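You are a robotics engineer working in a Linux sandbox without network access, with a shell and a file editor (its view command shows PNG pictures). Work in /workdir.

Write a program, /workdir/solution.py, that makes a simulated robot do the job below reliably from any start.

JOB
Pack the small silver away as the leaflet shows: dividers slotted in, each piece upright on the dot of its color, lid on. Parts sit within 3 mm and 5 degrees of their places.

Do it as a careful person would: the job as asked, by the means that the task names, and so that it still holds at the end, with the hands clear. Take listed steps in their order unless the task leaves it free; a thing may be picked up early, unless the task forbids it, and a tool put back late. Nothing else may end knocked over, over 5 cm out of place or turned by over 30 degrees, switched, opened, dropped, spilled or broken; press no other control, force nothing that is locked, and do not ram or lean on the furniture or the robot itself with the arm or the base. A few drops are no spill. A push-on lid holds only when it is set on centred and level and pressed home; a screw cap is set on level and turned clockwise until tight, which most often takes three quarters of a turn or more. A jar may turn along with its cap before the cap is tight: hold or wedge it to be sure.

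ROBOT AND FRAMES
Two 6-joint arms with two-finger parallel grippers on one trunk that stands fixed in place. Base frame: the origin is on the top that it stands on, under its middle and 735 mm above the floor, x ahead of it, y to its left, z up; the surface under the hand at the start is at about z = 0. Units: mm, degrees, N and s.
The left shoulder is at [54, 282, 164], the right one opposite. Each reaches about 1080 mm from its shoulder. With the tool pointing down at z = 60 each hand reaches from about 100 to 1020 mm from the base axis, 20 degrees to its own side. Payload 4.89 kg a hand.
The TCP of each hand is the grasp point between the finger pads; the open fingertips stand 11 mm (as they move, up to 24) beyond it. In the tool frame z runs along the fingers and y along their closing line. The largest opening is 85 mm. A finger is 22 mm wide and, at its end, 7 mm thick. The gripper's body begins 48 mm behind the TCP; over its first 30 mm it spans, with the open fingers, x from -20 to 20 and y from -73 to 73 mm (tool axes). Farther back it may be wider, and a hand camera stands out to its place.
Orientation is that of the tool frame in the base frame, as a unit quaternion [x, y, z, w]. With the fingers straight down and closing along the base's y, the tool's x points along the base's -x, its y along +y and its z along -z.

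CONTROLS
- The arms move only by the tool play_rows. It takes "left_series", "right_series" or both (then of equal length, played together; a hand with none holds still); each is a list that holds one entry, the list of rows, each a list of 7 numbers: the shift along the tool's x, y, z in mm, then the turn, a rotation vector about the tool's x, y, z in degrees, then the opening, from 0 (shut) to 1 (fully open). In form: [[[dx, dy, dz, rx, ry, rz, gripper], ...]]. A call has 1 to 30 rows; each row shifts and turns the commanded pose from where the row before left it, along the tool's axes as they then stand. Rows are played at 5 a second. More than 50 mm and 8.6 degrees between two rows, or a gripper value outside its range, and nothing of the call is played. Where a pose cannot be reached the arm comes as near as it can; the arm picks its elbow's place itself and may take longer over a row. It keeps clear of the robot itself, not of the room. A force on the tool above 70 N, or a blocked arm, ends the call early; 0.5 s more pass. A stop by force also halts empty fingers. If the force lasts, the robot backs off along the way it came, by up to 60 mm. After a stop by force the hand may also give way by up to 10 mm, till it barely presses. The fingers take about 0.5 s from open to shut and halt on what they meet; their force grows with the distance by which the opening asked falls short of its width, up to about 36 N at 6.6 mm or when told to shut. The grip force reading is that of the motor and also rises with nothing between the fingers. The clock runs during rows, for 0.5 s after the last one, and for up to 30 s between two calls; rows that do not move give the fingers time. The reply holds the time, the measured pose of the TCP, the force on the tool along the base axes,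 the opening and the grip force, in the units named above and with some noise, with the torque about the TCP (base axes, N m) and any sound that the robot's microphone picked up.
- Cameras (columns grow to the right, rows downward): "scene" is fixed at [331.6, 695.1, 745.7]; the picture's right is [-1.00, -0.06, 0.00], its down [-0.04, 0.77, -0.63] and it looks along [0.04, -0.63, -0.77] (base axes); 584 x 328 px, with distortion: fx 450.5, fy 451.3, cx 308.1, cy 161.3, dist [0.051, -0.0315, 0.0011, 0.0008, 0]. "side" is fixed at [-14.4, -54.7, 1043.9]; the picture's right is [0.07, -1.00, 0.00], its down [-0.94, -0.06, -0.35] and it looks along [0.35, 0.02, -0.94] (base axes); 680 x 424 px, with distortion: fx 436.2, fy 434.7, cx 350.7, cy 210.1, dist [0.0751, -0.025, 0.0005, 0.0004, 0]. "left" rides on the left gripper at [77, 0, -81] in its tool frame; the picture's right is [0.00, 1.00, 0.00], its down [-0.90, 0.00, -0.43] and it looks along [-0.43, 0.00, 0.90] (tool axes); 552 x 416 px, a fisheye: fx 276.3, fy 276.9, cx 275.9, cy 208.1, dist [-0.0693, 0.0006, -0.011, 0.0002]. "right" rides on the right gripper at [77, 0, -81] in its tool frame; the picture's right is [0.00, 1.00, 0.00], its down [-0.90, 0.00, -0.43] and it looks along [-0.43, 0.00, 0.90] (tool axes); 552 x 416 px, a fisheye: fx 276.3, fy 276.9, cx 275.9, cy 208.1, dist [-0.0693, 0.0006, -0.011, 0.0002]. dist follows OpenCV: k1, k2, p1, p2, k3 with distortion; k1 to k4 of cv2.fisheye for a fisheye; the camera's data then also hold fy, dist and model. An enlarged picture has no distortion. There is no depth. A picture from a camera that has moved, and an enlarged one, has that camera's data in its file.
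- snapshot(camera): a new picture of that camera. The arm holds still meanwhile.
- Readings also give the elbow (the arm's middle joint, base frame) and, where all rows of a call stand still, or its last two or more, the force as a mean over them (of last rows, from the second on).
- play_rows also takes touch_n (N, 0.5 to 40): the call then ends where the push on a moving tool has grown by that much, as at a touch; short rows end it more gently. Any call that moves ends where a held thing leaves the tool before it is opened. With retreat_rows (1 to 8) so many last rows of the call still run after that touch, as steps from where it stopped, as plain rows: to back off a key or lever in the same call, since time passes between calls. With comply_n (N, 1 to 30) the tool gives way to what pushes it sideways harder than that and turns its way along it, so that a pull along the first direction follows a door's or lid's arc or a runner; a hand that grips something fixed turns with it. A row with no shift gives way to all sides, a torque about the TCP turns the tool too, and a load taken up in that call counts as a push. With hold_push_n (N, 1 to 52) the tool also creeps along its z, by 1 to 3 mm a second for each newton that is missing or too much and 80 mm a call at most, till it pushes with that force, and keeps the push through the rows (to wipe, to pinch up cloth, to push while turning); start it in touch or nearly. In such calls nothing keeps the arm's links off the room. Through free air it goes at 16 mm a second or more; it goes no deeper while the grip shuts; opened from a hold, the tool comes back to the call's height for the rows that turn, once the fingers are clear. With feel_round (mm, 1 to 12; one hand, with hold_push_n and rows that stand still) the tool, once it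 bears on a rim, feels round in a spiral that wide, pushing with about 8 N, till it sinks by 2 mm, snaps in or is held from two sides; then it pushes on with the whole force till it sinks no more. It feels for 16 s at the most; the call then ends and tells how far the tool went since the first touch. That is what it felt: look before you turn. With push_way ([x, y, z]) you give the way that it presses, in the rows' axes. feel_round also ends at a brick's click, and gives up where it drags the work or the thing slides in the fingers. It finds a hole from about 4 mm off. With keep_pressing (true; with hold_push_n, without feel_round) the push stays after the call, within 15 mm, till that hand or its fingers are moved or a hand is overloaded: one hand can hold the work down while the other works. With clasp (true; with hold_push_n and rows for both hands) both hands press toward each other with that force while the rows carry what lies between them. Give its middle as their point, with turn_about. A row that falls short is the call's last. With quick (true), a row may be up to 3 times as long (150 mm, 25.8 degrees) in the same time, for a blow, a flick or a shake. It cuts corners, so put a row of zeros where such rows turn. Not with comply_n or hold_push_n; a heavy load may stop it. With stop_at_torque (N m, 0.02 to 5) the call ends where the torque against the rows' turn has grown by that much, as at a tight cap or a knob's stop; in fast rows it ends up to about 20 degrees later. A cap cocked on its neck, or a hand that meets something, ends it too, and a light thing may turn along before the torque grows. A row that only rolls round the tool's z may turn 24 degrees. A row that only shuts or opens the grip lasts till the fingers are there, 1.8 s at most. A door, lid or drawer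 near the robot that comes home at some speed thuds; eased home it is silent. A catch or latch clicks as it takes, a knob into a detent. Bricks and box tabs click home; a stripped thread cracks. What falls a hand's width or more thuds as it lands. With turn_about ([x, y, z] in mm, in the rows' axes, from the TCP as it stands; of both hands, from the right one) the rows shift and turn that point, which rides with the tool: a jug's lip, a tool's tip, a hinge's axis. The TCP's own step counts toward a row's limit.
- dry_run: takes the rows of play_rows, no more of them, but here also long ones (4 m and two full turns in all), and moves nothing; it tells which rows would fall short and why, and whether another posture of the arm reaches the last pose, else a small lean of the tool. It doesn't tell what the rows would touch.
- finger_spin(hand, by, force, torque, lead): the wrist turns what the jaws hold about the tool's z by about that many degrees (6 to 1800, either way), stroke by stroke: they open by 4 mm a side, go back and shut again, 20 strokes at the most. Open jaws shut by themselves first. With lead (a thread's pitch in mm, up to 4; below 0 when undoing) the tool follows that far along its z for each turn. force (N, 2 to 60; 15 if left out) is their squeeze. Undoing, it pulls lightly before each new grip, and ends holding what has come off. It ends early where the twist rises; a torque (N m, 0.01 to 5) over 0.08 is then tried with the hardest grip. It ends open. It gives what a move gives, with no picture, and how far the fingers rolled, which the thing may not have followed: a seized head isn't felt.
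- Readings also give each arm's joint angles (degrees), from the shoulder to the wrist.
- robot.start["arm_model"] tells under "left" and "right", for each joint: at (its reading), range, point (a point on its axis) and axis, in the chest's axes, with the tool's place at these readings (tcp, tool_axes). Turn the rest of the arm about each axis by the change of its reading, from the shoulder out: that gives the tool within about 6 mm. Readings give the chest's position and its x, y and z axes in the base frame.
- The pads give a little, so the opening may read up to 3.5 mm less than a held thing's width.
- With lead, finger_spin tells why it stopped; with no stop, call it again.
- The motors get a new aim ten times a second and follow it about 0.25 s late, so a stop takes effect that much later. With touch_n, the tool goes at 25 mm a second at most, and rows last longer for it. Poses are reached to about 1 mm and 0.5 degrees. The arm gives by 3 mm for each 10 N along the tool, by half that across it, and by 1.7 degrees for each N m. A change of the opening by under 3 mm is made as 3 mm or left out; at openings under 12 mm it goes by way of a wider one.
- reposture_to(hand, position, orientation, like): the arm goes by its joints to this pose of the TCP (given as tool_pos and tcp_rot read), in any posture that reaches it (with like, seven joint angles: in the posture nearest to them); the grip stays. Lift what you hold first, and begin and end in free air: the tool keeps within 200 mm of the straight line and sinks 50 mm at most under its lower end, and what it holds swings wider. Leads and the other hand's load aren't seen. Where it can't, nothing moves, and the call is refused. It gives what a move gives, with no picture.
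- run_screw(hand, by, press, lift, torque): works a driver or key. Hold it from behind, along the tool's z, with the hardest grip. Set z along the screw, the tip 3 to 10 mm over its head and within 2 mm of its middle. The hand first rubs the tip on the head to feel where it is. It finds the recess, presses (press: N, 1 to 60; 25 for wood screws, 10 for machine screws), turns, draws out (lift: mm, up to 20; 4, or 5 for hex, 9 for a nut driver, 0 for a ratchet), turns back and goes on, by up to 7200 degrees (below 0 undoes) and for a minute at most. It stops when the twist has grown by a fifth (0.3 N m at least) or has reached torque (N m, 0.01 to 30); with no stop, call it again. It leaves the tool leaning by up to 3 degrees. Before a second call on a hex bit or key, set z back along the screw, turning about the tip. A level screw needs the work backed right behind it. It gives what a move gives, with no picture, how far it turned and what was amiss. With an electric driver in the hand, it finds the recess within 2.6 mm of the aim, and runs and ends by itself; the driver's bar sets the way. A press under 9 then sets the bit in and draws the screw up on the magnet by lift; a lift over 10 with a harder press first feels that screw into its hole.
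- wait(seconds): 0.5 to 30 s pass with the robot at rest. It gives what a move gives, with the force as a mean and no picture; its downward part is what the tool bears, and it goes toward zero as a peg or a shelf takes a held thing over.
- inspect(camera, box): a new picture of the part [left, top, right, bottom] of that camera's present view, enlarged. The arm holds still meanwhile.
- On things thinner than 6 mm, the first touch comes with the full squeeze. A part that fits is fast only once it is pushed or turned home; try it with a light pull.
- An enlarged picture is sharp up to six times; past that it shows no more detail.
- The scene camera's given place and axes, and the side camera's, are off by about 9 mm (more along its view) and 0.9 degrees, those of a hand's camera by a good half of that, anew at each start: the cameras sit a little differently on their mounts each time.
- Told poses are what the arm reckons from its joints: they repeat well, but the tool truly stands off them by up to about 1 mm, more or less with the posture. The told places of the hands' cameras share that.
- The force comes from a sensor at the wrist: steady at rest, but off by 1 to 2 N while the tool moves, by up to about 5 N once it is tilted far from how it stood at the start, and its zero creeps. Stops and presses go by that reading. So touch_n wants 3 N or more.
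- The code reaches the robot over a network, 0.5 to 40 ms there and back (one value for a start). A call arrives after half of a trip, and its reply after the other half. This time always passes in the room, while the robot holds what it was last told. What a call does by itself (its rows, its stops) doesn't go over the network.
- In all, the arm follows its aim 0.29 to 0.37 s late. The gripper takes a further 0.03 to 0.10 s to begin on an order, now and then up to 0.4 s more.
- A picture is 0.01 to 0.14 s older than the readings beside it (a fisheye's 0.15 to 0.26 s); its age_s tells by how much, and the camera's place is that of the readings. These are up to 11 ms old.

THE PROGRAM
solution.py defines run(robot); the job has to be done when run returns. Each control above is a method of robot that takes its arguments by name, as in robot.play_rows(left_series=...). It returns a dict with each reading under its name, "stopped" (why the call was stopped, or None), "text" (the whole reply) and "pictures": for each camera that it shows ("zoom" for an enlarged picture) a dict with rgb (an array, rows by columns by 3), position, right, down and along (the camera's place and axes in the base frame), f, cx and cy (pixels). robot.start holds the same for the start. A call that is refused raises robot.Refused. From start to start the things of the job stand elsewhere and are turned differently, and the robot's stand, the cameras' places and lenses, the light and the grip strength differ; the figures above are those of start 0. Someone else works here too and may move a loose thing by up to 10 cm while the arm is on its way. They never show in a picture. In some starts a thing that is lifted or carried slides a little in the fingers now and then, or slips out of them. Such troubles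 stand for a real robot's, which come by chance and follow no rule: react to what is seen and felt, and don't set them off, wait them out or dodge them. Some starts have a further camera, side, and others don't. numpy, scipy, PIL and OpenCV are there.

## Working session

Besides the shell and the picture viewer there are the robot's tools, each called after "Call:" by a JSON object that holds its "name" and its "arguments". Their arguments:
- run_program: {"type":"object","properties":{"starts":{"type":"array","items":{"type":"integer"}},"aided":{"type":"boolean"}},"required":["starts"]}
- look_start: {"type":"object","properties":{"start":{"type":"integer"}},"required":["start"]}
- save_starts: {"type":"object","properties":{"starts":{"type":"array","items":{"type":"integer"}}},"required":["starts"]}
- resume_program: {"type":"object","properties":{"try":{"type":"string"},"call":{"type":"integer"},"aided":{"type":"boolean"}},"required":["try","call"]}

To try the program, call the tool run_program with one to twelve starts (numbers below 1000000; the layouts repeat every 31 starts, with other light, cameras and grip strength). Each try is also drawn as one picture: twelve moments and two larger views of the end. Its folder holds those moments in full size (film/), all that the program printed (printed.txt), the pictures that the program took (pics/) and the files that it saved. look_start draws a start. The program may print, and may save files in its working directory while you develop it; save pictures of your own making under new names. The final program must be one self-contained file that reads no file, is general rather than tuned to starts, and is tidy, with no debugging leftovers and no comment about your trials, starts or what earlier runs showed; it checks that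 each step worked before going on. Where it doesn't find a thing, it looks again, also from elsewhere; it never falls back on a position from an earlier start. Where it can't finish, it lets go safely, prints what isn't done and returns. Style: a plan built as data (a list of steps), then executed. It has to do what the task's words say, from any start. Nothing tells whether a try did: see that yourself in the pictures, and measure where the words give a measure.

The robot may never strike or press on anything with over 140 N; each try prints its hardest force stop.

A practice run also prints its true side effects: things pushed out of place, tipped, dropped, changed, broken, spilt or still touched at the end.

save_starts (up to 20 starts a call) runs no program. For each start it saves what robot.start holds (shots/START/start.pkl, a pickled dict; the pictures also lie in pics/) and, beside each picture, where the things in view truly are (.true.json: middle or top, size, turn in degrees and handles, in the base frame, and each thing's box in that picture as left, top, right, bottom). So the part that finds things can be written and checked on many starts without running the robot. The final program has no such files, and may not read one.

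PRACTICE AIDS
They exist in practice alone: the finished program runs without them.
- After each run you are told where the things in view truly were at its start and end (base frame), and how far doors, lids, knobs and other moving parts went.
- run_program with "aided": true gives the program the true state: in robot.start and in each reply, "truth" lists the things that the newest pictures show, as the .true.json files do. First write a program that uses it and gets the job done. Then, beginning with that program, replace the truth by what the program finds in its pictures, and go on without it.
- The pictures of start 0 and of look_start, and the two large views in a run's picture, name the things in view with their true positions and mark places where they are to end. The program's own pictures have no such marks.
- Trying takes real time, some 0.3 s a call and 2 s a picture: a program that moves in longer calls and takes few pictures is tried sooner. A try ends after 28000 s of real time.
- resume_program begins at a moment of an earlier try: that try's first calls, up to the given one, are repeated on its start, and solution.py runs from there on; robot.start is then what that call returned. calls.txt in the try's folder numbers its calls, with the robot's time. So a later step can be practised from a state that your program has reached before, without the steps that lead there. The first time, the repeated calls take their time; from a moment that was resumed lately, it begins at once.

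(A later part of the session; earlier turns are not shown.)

```bash
cd /workdir && cat src/10_geom.py src/25_shape.py src/40_rig.py
```

```text
# ---------------------------------------------------------------- geometry

def unit(v):
    v = np.asarray(v, float)
    return v / (np.linalg.norm(v, axis=-1, keepdims=True) + 1e-12)


def spin(vector):
    """Rotation matrix of a rotation vector."""
    return Rotation.from_rotvec(vector, degrees=True).as_matrix()


def turn_of(matrix):
    """Rotation vector of a rotation matrix."""
    return Rotation.from_matrix(matrix).as_rotvec(degrees=True)


def rot_x(angle):
    return spin([angle, 0, 0])


def rot_y(angle):
    return spin([0, angle, 0])


def rot_z(angle):
    return spin([0, 0, angle])


def pose_of(position=(0, 0, 0), axes=None):
    pose = np.eye(4)
    pose[:3, 3] = position
    if axes is not None:
        pose[:3, :3] = axes
    return pose


def inverse(pose):
    return pose_of(-pose[:3, :3].T @ pose[:3, 3], pose[:3, :3].T)


def apply(pose, points):
    return np.asarray(points, float) @ pose[:3, :3].T + pose[:3, 3]


def shifted(pose, shift):
    return pose_of(pose[:3, 3] + shift, pose[:3, :3])


def nudged(pose, step):
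    """The pose after a shift and a turn (six numbers) along its own axes."""
    return pose @ pose_of(step[:3], spin(step[3:]))


def between(a, b, share):
    turn = turn_of(a[:3, :3].T @ b[:3, :3])
    return pose_of(a[:3, 3] + share * (b[:3, 3] - a[:3, 3]), a[:3, :3] @ spin(share * turn))


def apart(a, b):
    """Distance and angle between two poses."""
    return np.linalg.norm(a[:3, 3] - b[:3, 3]), np.linalg.norm(turn_of(a[:3, :3].T @ b[:3, :3]))


def angle_between(a, b):
    return np.degrees(np.arccos(np.clip(unit(a) @ unit(b), -1, 1)))


def wrap(angle):
    return (angle + 180) % 360 - 180


def heading(angle):
    return np.array([np.cos(np.radians(angle)), np.sin(np.radians(angle)), 0.0])


def yaw_of(pose):
    return np.degrees(np.arctan2(pose[1, 0], pose[0, 0]))


def tipping(axis):
    """The shortest rotation that takes straight up to this axis."""
    pivot = np.cross(UP, axis)
    if np.linalg.norm(pivot) < 1e-9:
        pivot = np.array([1.0, 0.0, 0.0])
    return spin(unit(pivot) * angle_between(UP, axis))


def levelled(pose):
    """The same pose of a round piece, rolled about its axis till its y is level."""
    axis = pose[:3, 2]
    return pose_of(pose[:3, 3], rot_z(np.degrees(np.arctan2(axis[1], axis[0]))) @ rot_y(angle_between(axis, UP)))


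LEVEL, DOWN = np.eye(3), rot_y(180)


# ---------------------------------------------------------------- shapes and clearances

FULL_OPENING = 85.0
NO_LOAD = np.zeros((0, 4))
PARKED = np.array([-160.0, -12.0, 112.0, 100.0, 90.0, 0.0])


def fingertip(opening):
    """How far the fingertips stand beyond the TCP."""
    return 24.3 - 57.15 * (0.996 - np.sqrt(1 - (opening / 114.3 - 0.087) ** 2))


def beads(a, b, radius, gap=1.0):
    """Balls (x, y, z, radius) in a row from a to b."""
    count = int(np.ceil(np.linalg.norm(np.subtract(b, a)) / (gap * radius))) + 1
    return np.c_[np.linspace(a, b, count), np.full(count, radius)]


def hand_balls(opening):
    """The gripper with its camera as balls in the tool frame."""
    tip, pad = fingertip(opening), opening / 2
    knee = 69 + 4 * opening / FULL_OPENING
    balls = [beads((0, 0, -120), (0, 0, -220), 40, 0.7), beads((0, -18, -78), (0, 18, -78), 25),
             beads((0, -12, -60), (0, 12, -60), 15), beads((45, 0, -122), (70, 0, -108), 9, 1.5),
             [(81, 0, -98, 20)]]
    for side in (-1, 1):
        balls += [beads((-43, 8 * side, -88), (-43, 8 * side, -112), 14, 1.7)]
        for x in (-8, 0, 8):
            balls += [beads((x, side * (pad + 3.5), tip - 3.2), (x, side * (pad + 3.5), tip - 34), 3.7, 2.1)]
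        for x in (-5, 5):
            heel = (1.3 * x, side * (pad + 25), tip - 50)
            balls += [beads((x, side * (pad + 8), tip - 11), (x, side * (pad + 8), tip - 36), 5.5, 1.6),
                      beads((1.3 * x, side * (pad + 6), tip - 45), heel, 8, 1.4),
                      beads(heel, (1.6 * x, side * (knee - 8), -76), 9, 1.6)]
    return np.concatenate(balls)


def arm_rods(hand, joints):
    """The arm's links as rods (ends, ends, radius), from the foot to the wrist."""
    shoulder, elbow, wrist, knuckle, aside, tool = skeleton(hand, joints)
    bend = wrist + WRIST_ASIDE * aside
    return [(shoulder - 100 * UP, shoulder + 15 * UP, 62), (shoulder + 38 * aside, shoulder + 158 * aside, 60),
            (shoulder + 138 * aside, elbow + 138 * aside, 50), (elbow + 27 * aside, elbow + 147 * aside, 57),
            (elbow + 7 * aside, wrist + 7 * aside, 40), (wrist - 13 * aside, wrist + 127 * aside, 41),
            (bend + 0.1 * (bend - knuckle), knuckle, 41),
            (knuckle - 25 * tool[:, :3, 2], knuckle + 40 * tool[:, :3, 2], 41)]


def rod_balls(rods, count):
    share = np.linspace(0, 1, count)[None, :, None]
    centres = np.concatenate([a[:, None] + share * (b - a)[:, None] for a, b, _ in rods], 1)
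    return centres, np.repeat([radius for _, _, radius in rods], count)


@dataclass
class Rod:
    a: np.ndarray
    b: np.ndarray
    radius: float

    def distance(self, points):
        along = np.subtract(self.b, self.a)
        offset = points - self.a
        share = np.clip((offset * along).sum(-1) / ((along * along).sum(-1) + 1e-9), 0, 1)
        return np.linalg.norm(offset - share[..., None] * along, axis=-1) - self.radius

    def contours(self):
        return np.linspace(self.a, self.b)


@dataclass
class Block:
    pose: np.ndarray
    size: tuple

    def distance(self, points):
        beyond = np.abs(apply(inverse(self.pose), points)) - np.divide(self.size, 2)
        return np.linalg.norm(np.maximum(beyond, 0), axis=-1) + np.minimum(beyond.max(-1), 0)

    def contours(self):
        """Points along its edges."""
        pairs = itertools.combinations(np.array(list(itertools.product((-0.5, 0.5), repeat=3))) * self.size, 2)
        return apply(self.pose, np.concatenate([beads(a, b, 1.4)[:, :3] for a, b in pairs if (a != b).sum() == 1]))


@dataclass
class Drum:
    pose: np.ndarray
    radius: float
    height: float

    def distance(self, points):
        local = apply(inverse(self.pose), points)
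        out = np.hypot(local[..., 0], local[..., 1]) - self.radius
        over = np.abs(local[..., 2] - self.height / 2) - self.height / 2
        return np.hypot(np.maximum(out, 0), np.maximum(over, 0)) + np.minimum(np.maximum(out, over), 0)

    def contours(self):
        """Points all over its side."""
        ring = self.radius * np.array([heading(angle) for angle in range(0, 360, 5)])
        return apply(self.pose, np.concatenate([ring + z * UP for z in np.arange(self.height, -1, -4)]))


TRUNK = [Drum(pose_of(), 51, 66), Block(pose_of((-18, 0, 84)), (190, 50, 38)),
         Rod(np.array([0.0, 0.0, 100.0]), np.array([-240.0, 0.0, 1000.0]), 19)]
TRUNK += [Drum(pose_of(ARM_FOOT[hand]), 76, 40) for hand in HANDS]
TRUNK_BALLS = np.concatenate([beads((-90, 0, 84), (55, 0, 84), 30), [(0, 0, 30, 52)], beads(TRUNK[2].a, TRUNK[2].b, 21)]
                             + [[(*ARM_FOOT[hand], 76)] for hand in HANDS])


def placed(pose, balls):
    return np.c_[apply(pose, balls[:, :3]), balls[:, 3]]


def other_than(hand):
    return HANDS[1 - HANDS.index(hand)]


def balls_at(poses, balls):
    return np.einsum("nij,kj->nki", poses[:, :3, :3], balls[:, :3]) + poses[:, None, :3, 3]


def gap_to(solids, centres, radii):
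    """For each row of balls, the least gap to any of the solids."""
    gap = np.full(len(centres), 999.0)
    for solid in solids:
        gap = np.minimum(gap, (solid.distance(centres) - radii).min(1, initial=999))
    return gap


def own_gap(hand, joints, other_joints, load=NO_LOAD):
    """The room to spare between this arm, with the load's balls at its tool, and the rest of the robot."""
    rods = arm_rods(hand, joints)
    own = [Rod(a[:, None], b[:, None], radius) for a, b, radius in rods]
    other = [Rod(a[0], b[0], radius) for a, b, radius in arm_rods(other_than(hand), other_joints)]
    other.append(Rod(*apply(tool_poses(other_than(hand), other_joints)[0], [(0, 0, -200), (0, 0, -60)]), 55))
    grip, held = ((balls_at(tool_poses(hand, joints), balls), balls[:, 3]) for balls in (HAND_HULL, load))
    wrist, links = rod_balls(rods[5:], 4), rod_balls(rods[2:5], 9)
    return np.min([gap_to(other + own[:3] + own[4:5], *grip) - 22, gap_to(TRUNK[2:3], *grip) - 10,
                   gap_to(other + own[:5], *held) - 10,
                   gap_to(other + own[:2] + TRUNK[2:3], *wrist) - 16, gap_to(other + TRUNK[2:3], *links) - 20], 0)


HAND_HULL = np.concatenate(
    [beads((0, 0, -120), (0, 0, -220), 41), [(81, 0, -98, 20), (-43, 0, -92, 18), (0, 0, -75, 30)]]
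    + [beads((0, 47 * side, 4), (0, 51 * side, -25), 11) for side in (-1, 1)]
    + [beads((0, 62 * side, -40), (0, 58 * side, -76), 16) for side in (-1, 1)])


# ---------------------------------------------------------------- driving the robot

POSTURE = (1, 1)
READY = np.array([0.0, -12.0, 104.0, 92.0, 90.0, 0.0])


def line(a, b, stride=30.0, swing=6.0):
    """Poses on the straight way from a (left out) to b."""
    distance, angle = apart(a, b)
    count = int(max(1, np.ceil(distance / stride), np.ceil(angle / swing)))
    return [between(a, b, (k + 1) / count) for k in range(count)]


def joint_steps(hand, corners, stride, swing):
    """Joint angles along straight legs between the corners, the first one included."""
    steps = [corners[:1]]
    for a, b in zip(corners, corners[1:]):
        probe = tool_poses(hand, np.linspace(a, b, 9))
        distance, angle = np.max([apart(p, q) for p, q in zip(probe, probe[1:])], 0) * 8
        count = int(np.ceil(max(distance / stride, angle / swing, np.abs(b - a).max() / swing, 1)))
        steps.append(np.linspace(a, b, count + 1)[1:])
    return np.concatenate(steps)


class Arm:
    """One arm: its readings, the pose it was last sent to, and its camera."""

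    def __init__(self, robot, hand):
        self.robot, self.hand, self.reading = robot, hand, robot.start
        self.lens = Lens.of(robot.start["pictures"][hand])
        self.frame = np.array(robot.start["pictures"][hand]["rgb"].shape[1::-1])
        self.correction, self.balance, self.other = np.zeros(6), np.ones(3), None
        self.aim, self.jaw, self.settled, self.dropped = self.pose, 1.0, True, False
        self.outlook = View(robot.start["pictures"][hand], hand, self.pose, self.correction, self.balance,
                            placed(self.pose, hand_balls(FULL_OPENING))).open_view

    def note(self, reply):
        self.reading = self.other.reading = reply

    def read(self, name):
        return np.array(self.reading[f"{self.hand}_{name}"], float)

    @property
    def pose(self):
        return pose_of(self.read("tool_pos"), Rotation.from_quat(self.read("tcp_rot")).as_matrix())

    @property
    def joints(self):
        return np.delete(self.read("joint angles"), 2)

    @property
    def opening(self):
        return float(self.read("opening"))

    @property
    def mount(self):
        return nudged(NOMINAL_MOUNT, self.correction)

    def series(self, poses):
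        steps = [inverse(a) @ b for a, b in zip([self.aim, *poses], poses)]
        return {f"{self.hand}_series": [[[*s[:3, 3].tolist(), *turn_of(s[:3, :3]).tolist(), self.jaw] for s in steps]]}

    def can_follow(self, poses):
        """Asks the robot whether it would get through these poses."""
        poses = poses[::-1][::int(np.ceil(len(poses) / 30))][::-1]
        try:
            return "fall short" not in self.robot.dry_run(**self.series(poses))["text"]
        except self.robot.Refused:
            return False

    def play(self, poses, **options):
        """Goes through the poses. Gives True if a touch that was asked for ended the move."""
        self.settled = False
        for first in range(0, len(poses), 30):
            part = poses[first:first + 30]
            self.note(self.robot.play_rows(**self.series(part), **options))
            why = self.reading["stopped"]
            self.aim = self.pose if why or "hold_push_n" in options else part[-1]
            if why and "as was asked" in why:
                return True
            if why:
                self.dropped = self.other.dropped = "left the" in why or "slipped" in why
                raise Trouble(f"the {self.hand} arm was {why}")
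        return False

    def slide(self, pose, stride=30.0, **options):
        return self.play(line(self.aim, pose, stride), **options)

    def settle(self):
        """Lets the arm come to rest in free air and takes its pose from the readings."""
        if not self.settled:
            self.note(self.robot.wait(seconds=0.5))
            self.aim, self.settled = self.pose, True

    def go_exactly(self, pose):
        for attempt in range(3):
            self.settle()
            distance, angle = apart(self.aim, pose)
            if distance < 0.3 and angle < 0.15:
                return
            if distance > 6 and attempt > 0:
                raise Trouble(f"the {self.hand} arm does not get to its pose")
            self.slide(pose)
        self.settle()

    def set_jaw(self, opening):
        """The opening for the moves to come."""
        self.jaw = float(np.clip(opening / FULL_OPENING, 0, 1))

    def grip(self, opening):
        self.set_jaw(opening)
        self.play([self.aim] * 2)
        return self.opening

    def view_of(self, picture, depth=np.inf):
        """The picture as a view, in which the robot's parts within this depth count as being in the way."""
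        links = [beads(a[0], b[0], radius + 6) for arm in (self, self.other)
                 for a, b, radius in arm_rods(arm.hand, arm.joints)]
        parts = np.concatenate([placed(self.pose, hand_balls(self.opening)), TRUNK_BALLS, *links])
        near = np.linalg.norm(parts[:, :3] - (self.pose @ self.mount)[:3, 3], axis=1) - parts[:, 3] < depth
        return View(picture, self.hand, self.pose, self.correction, self.balance, parts[near])

    def snapshot(self):
        self.settle()
        return self.view_of(self.robot.snapshot(camera=self.hand)["pictures"][self.hand])

    def close_up(self, points):
        """An enlarged picture that takes in these points as far as the camera sees them."""
        self.settle()
        local = apply(inverse(self.pose @ self.mount), points)
        offsets = np.clip(self.lens.pixels(local), 0, self.frame) - self.lens.centre
        low, high = offsets.min(0) - 2, offsets.max(0) + 2
        shrink = min(1, 0.92 * self.lens.focal[0] / np.linalg.norm(np.maximum(np.abs(low), np.abs(high))))
        low, high = (np.clip(self.lens.centre + shrink * corner, 0, self.frame) for corner in (low, high))
        if (high - low).min() < 12:
            return self.snapshot()
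        picture = self.robot.inspect(camera=self.hand, box=[int(v) for v in (*low, *high)])["pictures"]["zoom"]
        return self.view_of(picture, np.linalg.norm(local, axis=1).max())


def ball_points(centre, radius):
    """Points all round a ball."""
    ways = np.array([way for way in itertools.product((-1, 0, 1), repeat=3) if any(way)])
    return np.add(centre, radius * unit(ways))


def room_gap(hand, joints, balls, solids):
    """The least gap between the solids and the arm with these balls at its tool, for rows of joint angles."""
    links = rod_balls(arm_rods(hand, joints)[4:], 5)
    return np.minimum(gap_to(solids, balls_at(tool_poses(hand, joints), balls), balls[:, 3]),
                      gap_to(solids, *links) - 5)


def find_way(hand, start, goal, other_joints, balls, load, solids, seed=0):
    """Corners of a way through free air, in joint angles: straight, or by way of one or two higher poses."""
    def gaps(joints):
        return np.c_[own_gap(hand, joints, other_joints, load), room_gap(hand, joints, np.r_[balls, load], solids)]

    needed = np.minimum(gaps(np.array([start, goal])).min(0) - 1, (0, 4))

    def is_free(a, b):
        return bool((gaps(joint_steps(hand, np.array([a, b]), 14, 5)) >= needed).all())

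    if seed == 0 and is_free(start, goal):
        return np.array([start, goal])
    if min(start[0], goal[0]) < READY[0] - 100 and max(start[0], goal[0]) > READY[0]:
        legs = [find_way(hand, a, b, other_joints, balls, load, solids, seed)
                for a, b in ((start, READY), (READY, goal))]
        return None if any(leg is None for leg in legs) else np.r_[legs[0], legs[1][1:]]
    random = np.random.default_rng(seed)
    shares = random.uniform(-0.1, 1.1, (400, 1)) + random.normal(0, 0.15, (400, 6))
    poses = tool_poses(hand, start + np.clip(shares, -0.1, 1.1) * (goal - start))
    spread = np.linspace(0.15, 1, 400)[:, None]
    poses[:, :3, 3] += spread * (random.normal(0, 110, (400, 3)) * (1, 1, 0.5) + (40, 0, 130))
    stops = solve_joints(hand, poses, POSTURE)
    stops = stops[~np.isnan(stops).any(1) & (np.abs(stops[:, 4] - 90) < 75)]
    stops = np.r_[stops[(gaps(stops) >= needed).all(1)][:80], [READY]]
    from_start, to_goal = [], []
    for stop in stops:
        early, late = is_free(start, stop), is_free(stop, goal)
        if early and late:
            return np.array([start, stop, goal])
        for a, b in [(stop, b) for b in to_goal[-4:] if early] + [(a, stop) for a in from_start[-4:] if late]:
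            if is_free(a, b):
                return np.array([start, a, b, goal])
        from_start += [stop] * early
        to_goal += [stop] * late
    return None
```

```bash
cd /workdir && for s in 138 139 140 141; do echo "--- $s"; grep -E '^!!|^==' runs/035_start$s/log.txt | cut -c1-150 | head -24; done; cat src/30_cam.py | sed -n 1,217p
```

```text
--- 138
== find the box and the things c0 0s
== pack long divider 1 of 1 c161 292s
!! pack long divider 1 of 1: INJECTED drop at [243. -38. 150.] lid False box True
!! pack long divider 1 of 1: not found: long divider
!! pack long divider 1 of 1: not found: long divider
!! pack long divider 1 of 1: not found: long divider
!! pack long divider 1 of 1: not found: long divider
!! pack long divider 1 of 1: not found: long divider
!! pack long divider 1 of 1: not found: long divider
!! pack long divider 1 of 1: not found: long divider
== take the hands away c2365 2432s
!! Not done: pack long divider 1 of 1; pack short divider 1 of 4; pack short divider 2 of 4; pack short divider 3 of 4; pack short divider 4 of 4
--- 139
== find the box and the things c0 0s
== pack long divider 1 of 1 c159 296s
!! STOP 181 stopped in row 6 (right hand): the held thing left the tool; the commanded pose is now the measured one
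!! pack long divider 1 of 1: the right arm was stopped in row 6 (right hand): the held thing left the tool; the commanded pose is now the measured one
== pack short divider 1 of 4 c283 442s
!! pack short divider 1 of 4: INJECTED drop at [272. 154. 159.] lid False box True
!! pack short divider 1 of 4: no way to take the short divider
!! pack short divider 1 of 4: the short divider has slid in the fingers
!! pack short divider 1 of 4: the short divider has slid in the fingers
== pack short divider 2 of 4 c539 726s
!! pack short divider 2 of 4: the short divider does not go down
== pack short divider 3 of 4 c716 916s
== pack short divider 4 of 4 c775 975s
!! pack short divider 4 of 4: no way to take the short divider
!! pack short divider 4 of 4: no way to take the short divider
!! pack short divider 4 of 4: no way to take the short divider
!! pack short divider 4 of 4: no way to take the short divider
!! pack short divider 4 of 4: no way to take the short divider
!! pack short divider 4 of 4: no way to take the short divider
!! pack short divider 4 of 4: no way to take the short divider
!! pack short divider 4 of 4: no way to take the short divider
== take the hands away c929 1111s
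!! Not done: pack short divider 4 of 4
--- 140
== find the box and the things c0 0s
== pack long divider 1 of 1 c156 288s
== pack short divider 1 of 4 c214 349s
== pack short divider 2 of 4 c281 420s
!! pack short divider 2 of 4: INJECTED drop at [235.  18. 129.] lid False box True
== pack short divider 3 of 4 c425 586s
!! pack short divider 3 of 4: the short divider has slid in the fingers
!! pack short divider 3 of 4: the short divider has slid in the fingers
!! pack short divider 3 of 4: the short divider has slid in the fingers
!! pack short divider 3 of 4: the short divider has slid in the fingers
!! pack short divider 3 of 4: the short divider has slid in the fingers
!! pack short divider 3 of 4: the short divider has slid in the fingers
!! pack short divider 3 of 4: the short divider has slid in the fingers
!! pack short divider 3 of 4: the short divider has slid in the fingers
== take the hands away c920 1166s
!! take the hands away: INJECTED drop at [348. 196. 130.] lid True box False
!! Not done: pack short divider 3 of 4; pack short divider 4 of 4
--- 141
== find the box and the things c0 0s
== pack long divider 1 of 1 c157 294s
== pack short divider 1 of 4 c215 358s
== pack short divider 2 of 4 c274 423s
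!! pack short divider 2 of 4: INJECTED drop at [349.  99. 158.] lid True box False
!! pack short divider 2 of 4: no way to take the short divider
== pack short divider 3 of 4 c413 556s
!! pack short divider 3 of 4: INJECTED drop at [268.  23. 144.] lid False box True
!! pack short divider 3 of 4: no way to take the fallen short divider
!! pack short divider 3 of 4: no way to take the short divider
!! pack short divider 3 of 4: no way to take the fallen short divider
!! pack short divider 3 of 4: no way to take the short divider
!! pack short divider 3 of 4: a short divider is not where it was
!! pack short divider 3 of 4: not found: short divider
!! pack short divider 3 of 4: a short divider is not where it was
== take the hands away c1323 1520s
!! Not done: pack short divider 3 of 4; pack short divider 4 of 4
# ---------------------------------------------------------------- cameras

NOMINAL_MOUNT = pose_of((77, 0, -81), rot_y(-25.5) @ rot_z(90))


@dataclass
class Lens:
    focal: np.ndarray
    centre: np.ndarray
    fisheye: np.ndarray = None

    @staticmethod
    def of(picture):
        return Lens(np.array([picture["f"], picture.get("fy", picture["f"])]),
                    np.array([picture["cx"], picture["cy"]]),
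                    picture["dist"] if picture.get("model") == "fisheye" else None)

    def bent(self, angle):
        return angle * np.polyval([*self.fisheye[::-1], 1], angle ** 2)

    def pixels(self, local):
        """Pixels of points given in the camera's axes; what it can't see lands far outside."""
        if self.fisheye is None:
            flat = local[..., :2] / np.maximum(local[..., 2:], 1e-3)
        else:
            off = np.hypot(local[..., :1], local[..., 1:2]) + 1e-9
            angle = np.arctan2(off, local[..., 2:])
            flat = local[..., :2] / off * np.where(angle < 1.08, self.bent(angle), 9)
        return np.clip(self.centre + self.focal * flat, -9000, 9000)

    def rays(self, pixels):
        flat = (np.asarray(pixels, float) - self.centre) / self.focal
        if self.fisheye is None:
            return unit(np.concatenate([flat, np.ones_like(flat[..., :1])], -1))
        off = np.linalg.norm(flat, axis=-1, keepdims=True) + 1e-9
        angles = np.linspace(0, 1.25, 500)
        angle = np.interp(off, self.bent(angles), angles)
        return np.concatenate([flat / off * np.sin(angle), np.cos(angle)], -1)


def sample(image, pixels):
    """The image's values at an array of pixels with at least two axes before the last."""
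    grid = np.asarray(pixels, np.float32)
    flat = grid.reshape(len(grid), -1, 2)
    values = cv2.remap(image, flat[..., 0], flat[..., 1], cv2.INTER_LINEAR, borderMode=cv2.BORDER_CONSTANT)
    return values.reshape(grid.shape[:-1] + image.shape[2:])


class View:
    """A picture from a hand's camera with the camera's pose. `in_the_way` holds the robot's parts as balls."""

    def __init__(self, picture, hand, tool, correction, balance, in_the_way):
        self.hand, self.lens = hand, Lens.of(picture)
        self.rgb = (picture["rgb"] * balance).astype(np.float32)
        axes = Rotation.from_matrix(np.array([picture["right"], picture["down"], picture["along"]]).T).as_matrix()
        self.tool = pose_of(tool[:3, 3], axes @ NOMINAL_MOUNT[:3, :3].T)
        self.correct(correction)
        self.open_view = self.free_pixels(in_the_way)

    def correct(self, correction):
        self.correction = correction
        self.pose = nudged(self.tool @ NOMINAL_MOUNT, correction)
        self.eye, self.to_camera = self.pose[:3, 3], inverse(self.pose)

    def free_pixels(self, balls):
        """1 where neither the robot itself nor the lens's rim is in the way."""
        height, width = self.rgb.shape[:2]
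        columns, rows = np.meshgrid(np.arange(1.5, width, 4), np.arange(1.5, height, 4))
        rays = self.lens.rays(np.dstack([columns, rows]))
        centres = apply(self.to_camera, balls[:, :3])
        ranges = np.linalg.norm(centres, axis=1)
        far = ranges > balls[:, 3] + 25
        limit = np.sqrt(1 - ((balls[far, 3] + 2.5) / ranges[far]) ** 2)
        free = (rays @ unit(centres[far]).T < limit).all(-1) & (rays[..., 2] > 0.49)
        free = cv2.resize(free.astype(np.float32), (width, height), interpolation=cv2.INTER_LINEAR)
        free[[0, -1]] = free[:, [0, -1]] = 0
        return free

    def pixels(self, points):
        return self.lens.pixels(apply(self.to_camera, points))

    def scale(self, point):
        """Pixels for each mm at this point."""
        return self.lens.focal[0] / np.linalg.norm(point - self.eye)

    def sees(self, points):
        return sample(self.open_view, self.pixels(points)[None])[0] > 0.99

    def colours(self, points):
        return sample(self.rgb, self.pixels(points)[None])[0]


@dataclass
class Chart:
    """A level grid of places on which pictures are laid out as seen from straight above."""
    low: tuple
    high: tuple
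    step: float

    def places(self, z):
        x, y = np.meshgrid(*[np.arange(a, b, self.step) for a, b in zip(self.low, self.high)])
        return np.dstack([x, y, np.full_like(x, z, dtype=float)])

    def place(self, column, row, z):
        return np.array([self.low[0] + column * self.step, self.low[1] + row * self.step, z])

    def lay_out(self, view, z, image=None):
        pixels = view.pixels(self.places(z))
        return sample(view.rgb if image is None else image, pixels), sample(view.open_view, pixels) > 0.99


# ---------------------------------------------------------------- fitting outlines to pictures

@dataclass
class Edges:
    """Points on a thing's edges, a direction along each edge, and a direction across it.

    The picture's colour, weighed by `tint`, falls in the direction `out`; without a tint any change counts."""
    points: np.ndarray
    along: np.ndarray
    out: np.ndarray
    tint: np.ndarray

    @staticmethod
    def of(points, along, out, tint=(0, 0, 0)):
        return Edges(*[np.broadcast_to(np.asarray(v, float), np.shape(points)) for v in (points, along, out, tint)])

    @staticmethod
    def join(parts):
        return Edges(*[np.concatenate(column) for column in zip(*[vars(part).values() for part in parts])])

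    def only(self, keep):
        return Edges(*[column[keep] for column in vars(self).values()])


BRIGHT = np.ones(3) / 3


def circle_edges(centre, radius, tint, count=36):
    angles = np.arange(count) * 2 * np.pi / count
    out = np.c_[np.cos(angles), np.sin(angles), np.zeros(count)]
    return Edges.of(np.add(centre, radius * out), np.cross(UP, out), out, tint)


def line_edges(a, b, out, tint=(0, 0, 0), spacing=4.0):
    count = max(2, int(np.linalg.norm(np.subtract(b, a)) / spacing))
    return Edges.of(np.linspace(a, b, 2 * count + 1)[1::2], unit(np.subtract(b, a)), out, tint)


@dataclass
class Sighting:
    """Where a view shows edge points of a thing: a pixel and a normal for each."""
    view: View
    edges: Edges
    pixels: np.ndarray
    normals: np.ndarray
    scale: np.ndarray
    sought: int

    def misses(self, pose):
        """How far the points lie off the edges that were seen, in mm, with the thing at this pose."""
        return ((self.view.pixels(apply(pose, self.edges.points)) - self.pixels) * self.normals).sum(1) / self.scale


def seek_edges(view, pose, edges, reach, least=0.07):
    """Looks up to `reach` mm to either side of each edge point for the edge in the picture."""
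    points = apply(pose, edges.points)
    pixels = view.pixels(points)
    if len(points) == 0:
        return Sighting(view, edges, pixels, pixels, np.zeros(0), 0)
    along = unit(view.pixels(points + edges.along @ pose[:3, :3].T) - pixels)
    normals = along[:, ::-1] * (1, -1)
    normals *= np.sign(((view.pixels(points + edges.out @ pose[:3, :3].T) - pixels) * normals).sum(1))[:, None]
    scale = view.lens.focal[0] / np.linalg.norm(points - view.eye, axis=1)
    span = int(np.ceil(reach * np.median(scale))) + 4
    steps = np.arange(-span, span + 1.0)
    across = pixels[:, None] + steps[:, None] * normals[:, None]
    shown = (sample(view.open_view, across[:, [span - 3, span, span + 3]]) > 0.99).all(1)
    width = np.clip(0.5 * np.median(scale), 1, 3)
    strip = np.mean([sample(view.rgb, across + k * width * along[:, None]) for k in (-1, -0.5, 0, 0.5, 1)], 0)
    fall = -3 * ndimage.gaussian_filter1d(strip, 1.1, axis=1, order=1, mode="nearest")
    tinted = np.abs(edges.tint).sum(1, keepdims=True) > 0
    score = np.where(tinted, np.einsum("nsc,nc->ns", fall, edges.tint), np.linalg.norm(fall, axis=2) / 1.7)
    score = score / (strip.mean((1, 2))[:, None] + 15) * (sample(view.open_view, across) > 0.99)
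    best = 1 + (score * (1 - 0.5 * (steps / span) ** 2))[:, 1:-1].argmax(1)
    before, peak, after = (score[np.arange(len(best)), best + k] for k in (-1, 0, 1))
    offset = steps[best] + np.clip((after - before) / (2 * (2 * peak - before - after) + 1e-9), -0.5, 0.5)
    keep = shown & (peak > least) & (peak >= np.maximum(before, after)) & (np.abs(offset) < span - 2)
    found = pixels + offset[:, None] * normals
    return Sighting(view, edges.only(keep), found[keep], normals[keep], scale[keep], int(shown.sum()))


def fit_pose(views, pose, edges_for, slack, reaches, axes=None):
    """Moves the pose till the thing's edges meet those in the views; also gives the share of edges that do.

    `slack` tells how freely the pose may go along and about the axes (its own if left out), 0 for not at all."""
    slack = np.asarray(slack, float)
    free = slack > 0
    step = np.zeros(6)
    frame = pose if axes is None else pose_of(pose[:3, 3], axes)
    offset = inverse(frame) @ pose
    for reach in reaches:
        now = nudged(frame, step) @ offset
        sightings = [seek_edges(view, now, edges_for(view, now), reach) for view in views]

        def misses(values):
            step[free] = values
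            trial = nudged(frame, step) @ offset
            return np.concatenate([s.misses(trial) for s in sightings] + [0.3 * values / slack[free]])

        step[free] = least_squares(misses, step[free].copy(), loss="cauchy", f_scale=max(0.15, reach / 5),
                                   x_scale=slack[free], max_nfev=25).x
    now = nudged(frame, step) @ offset
    met = sum((np.abs(s.misses(now)) < np.maximum(0.45, 0.9 / s.scale)).sum() for s in sightings)
    return now, met / max(20, sum(s.sought for s in sightings))
```

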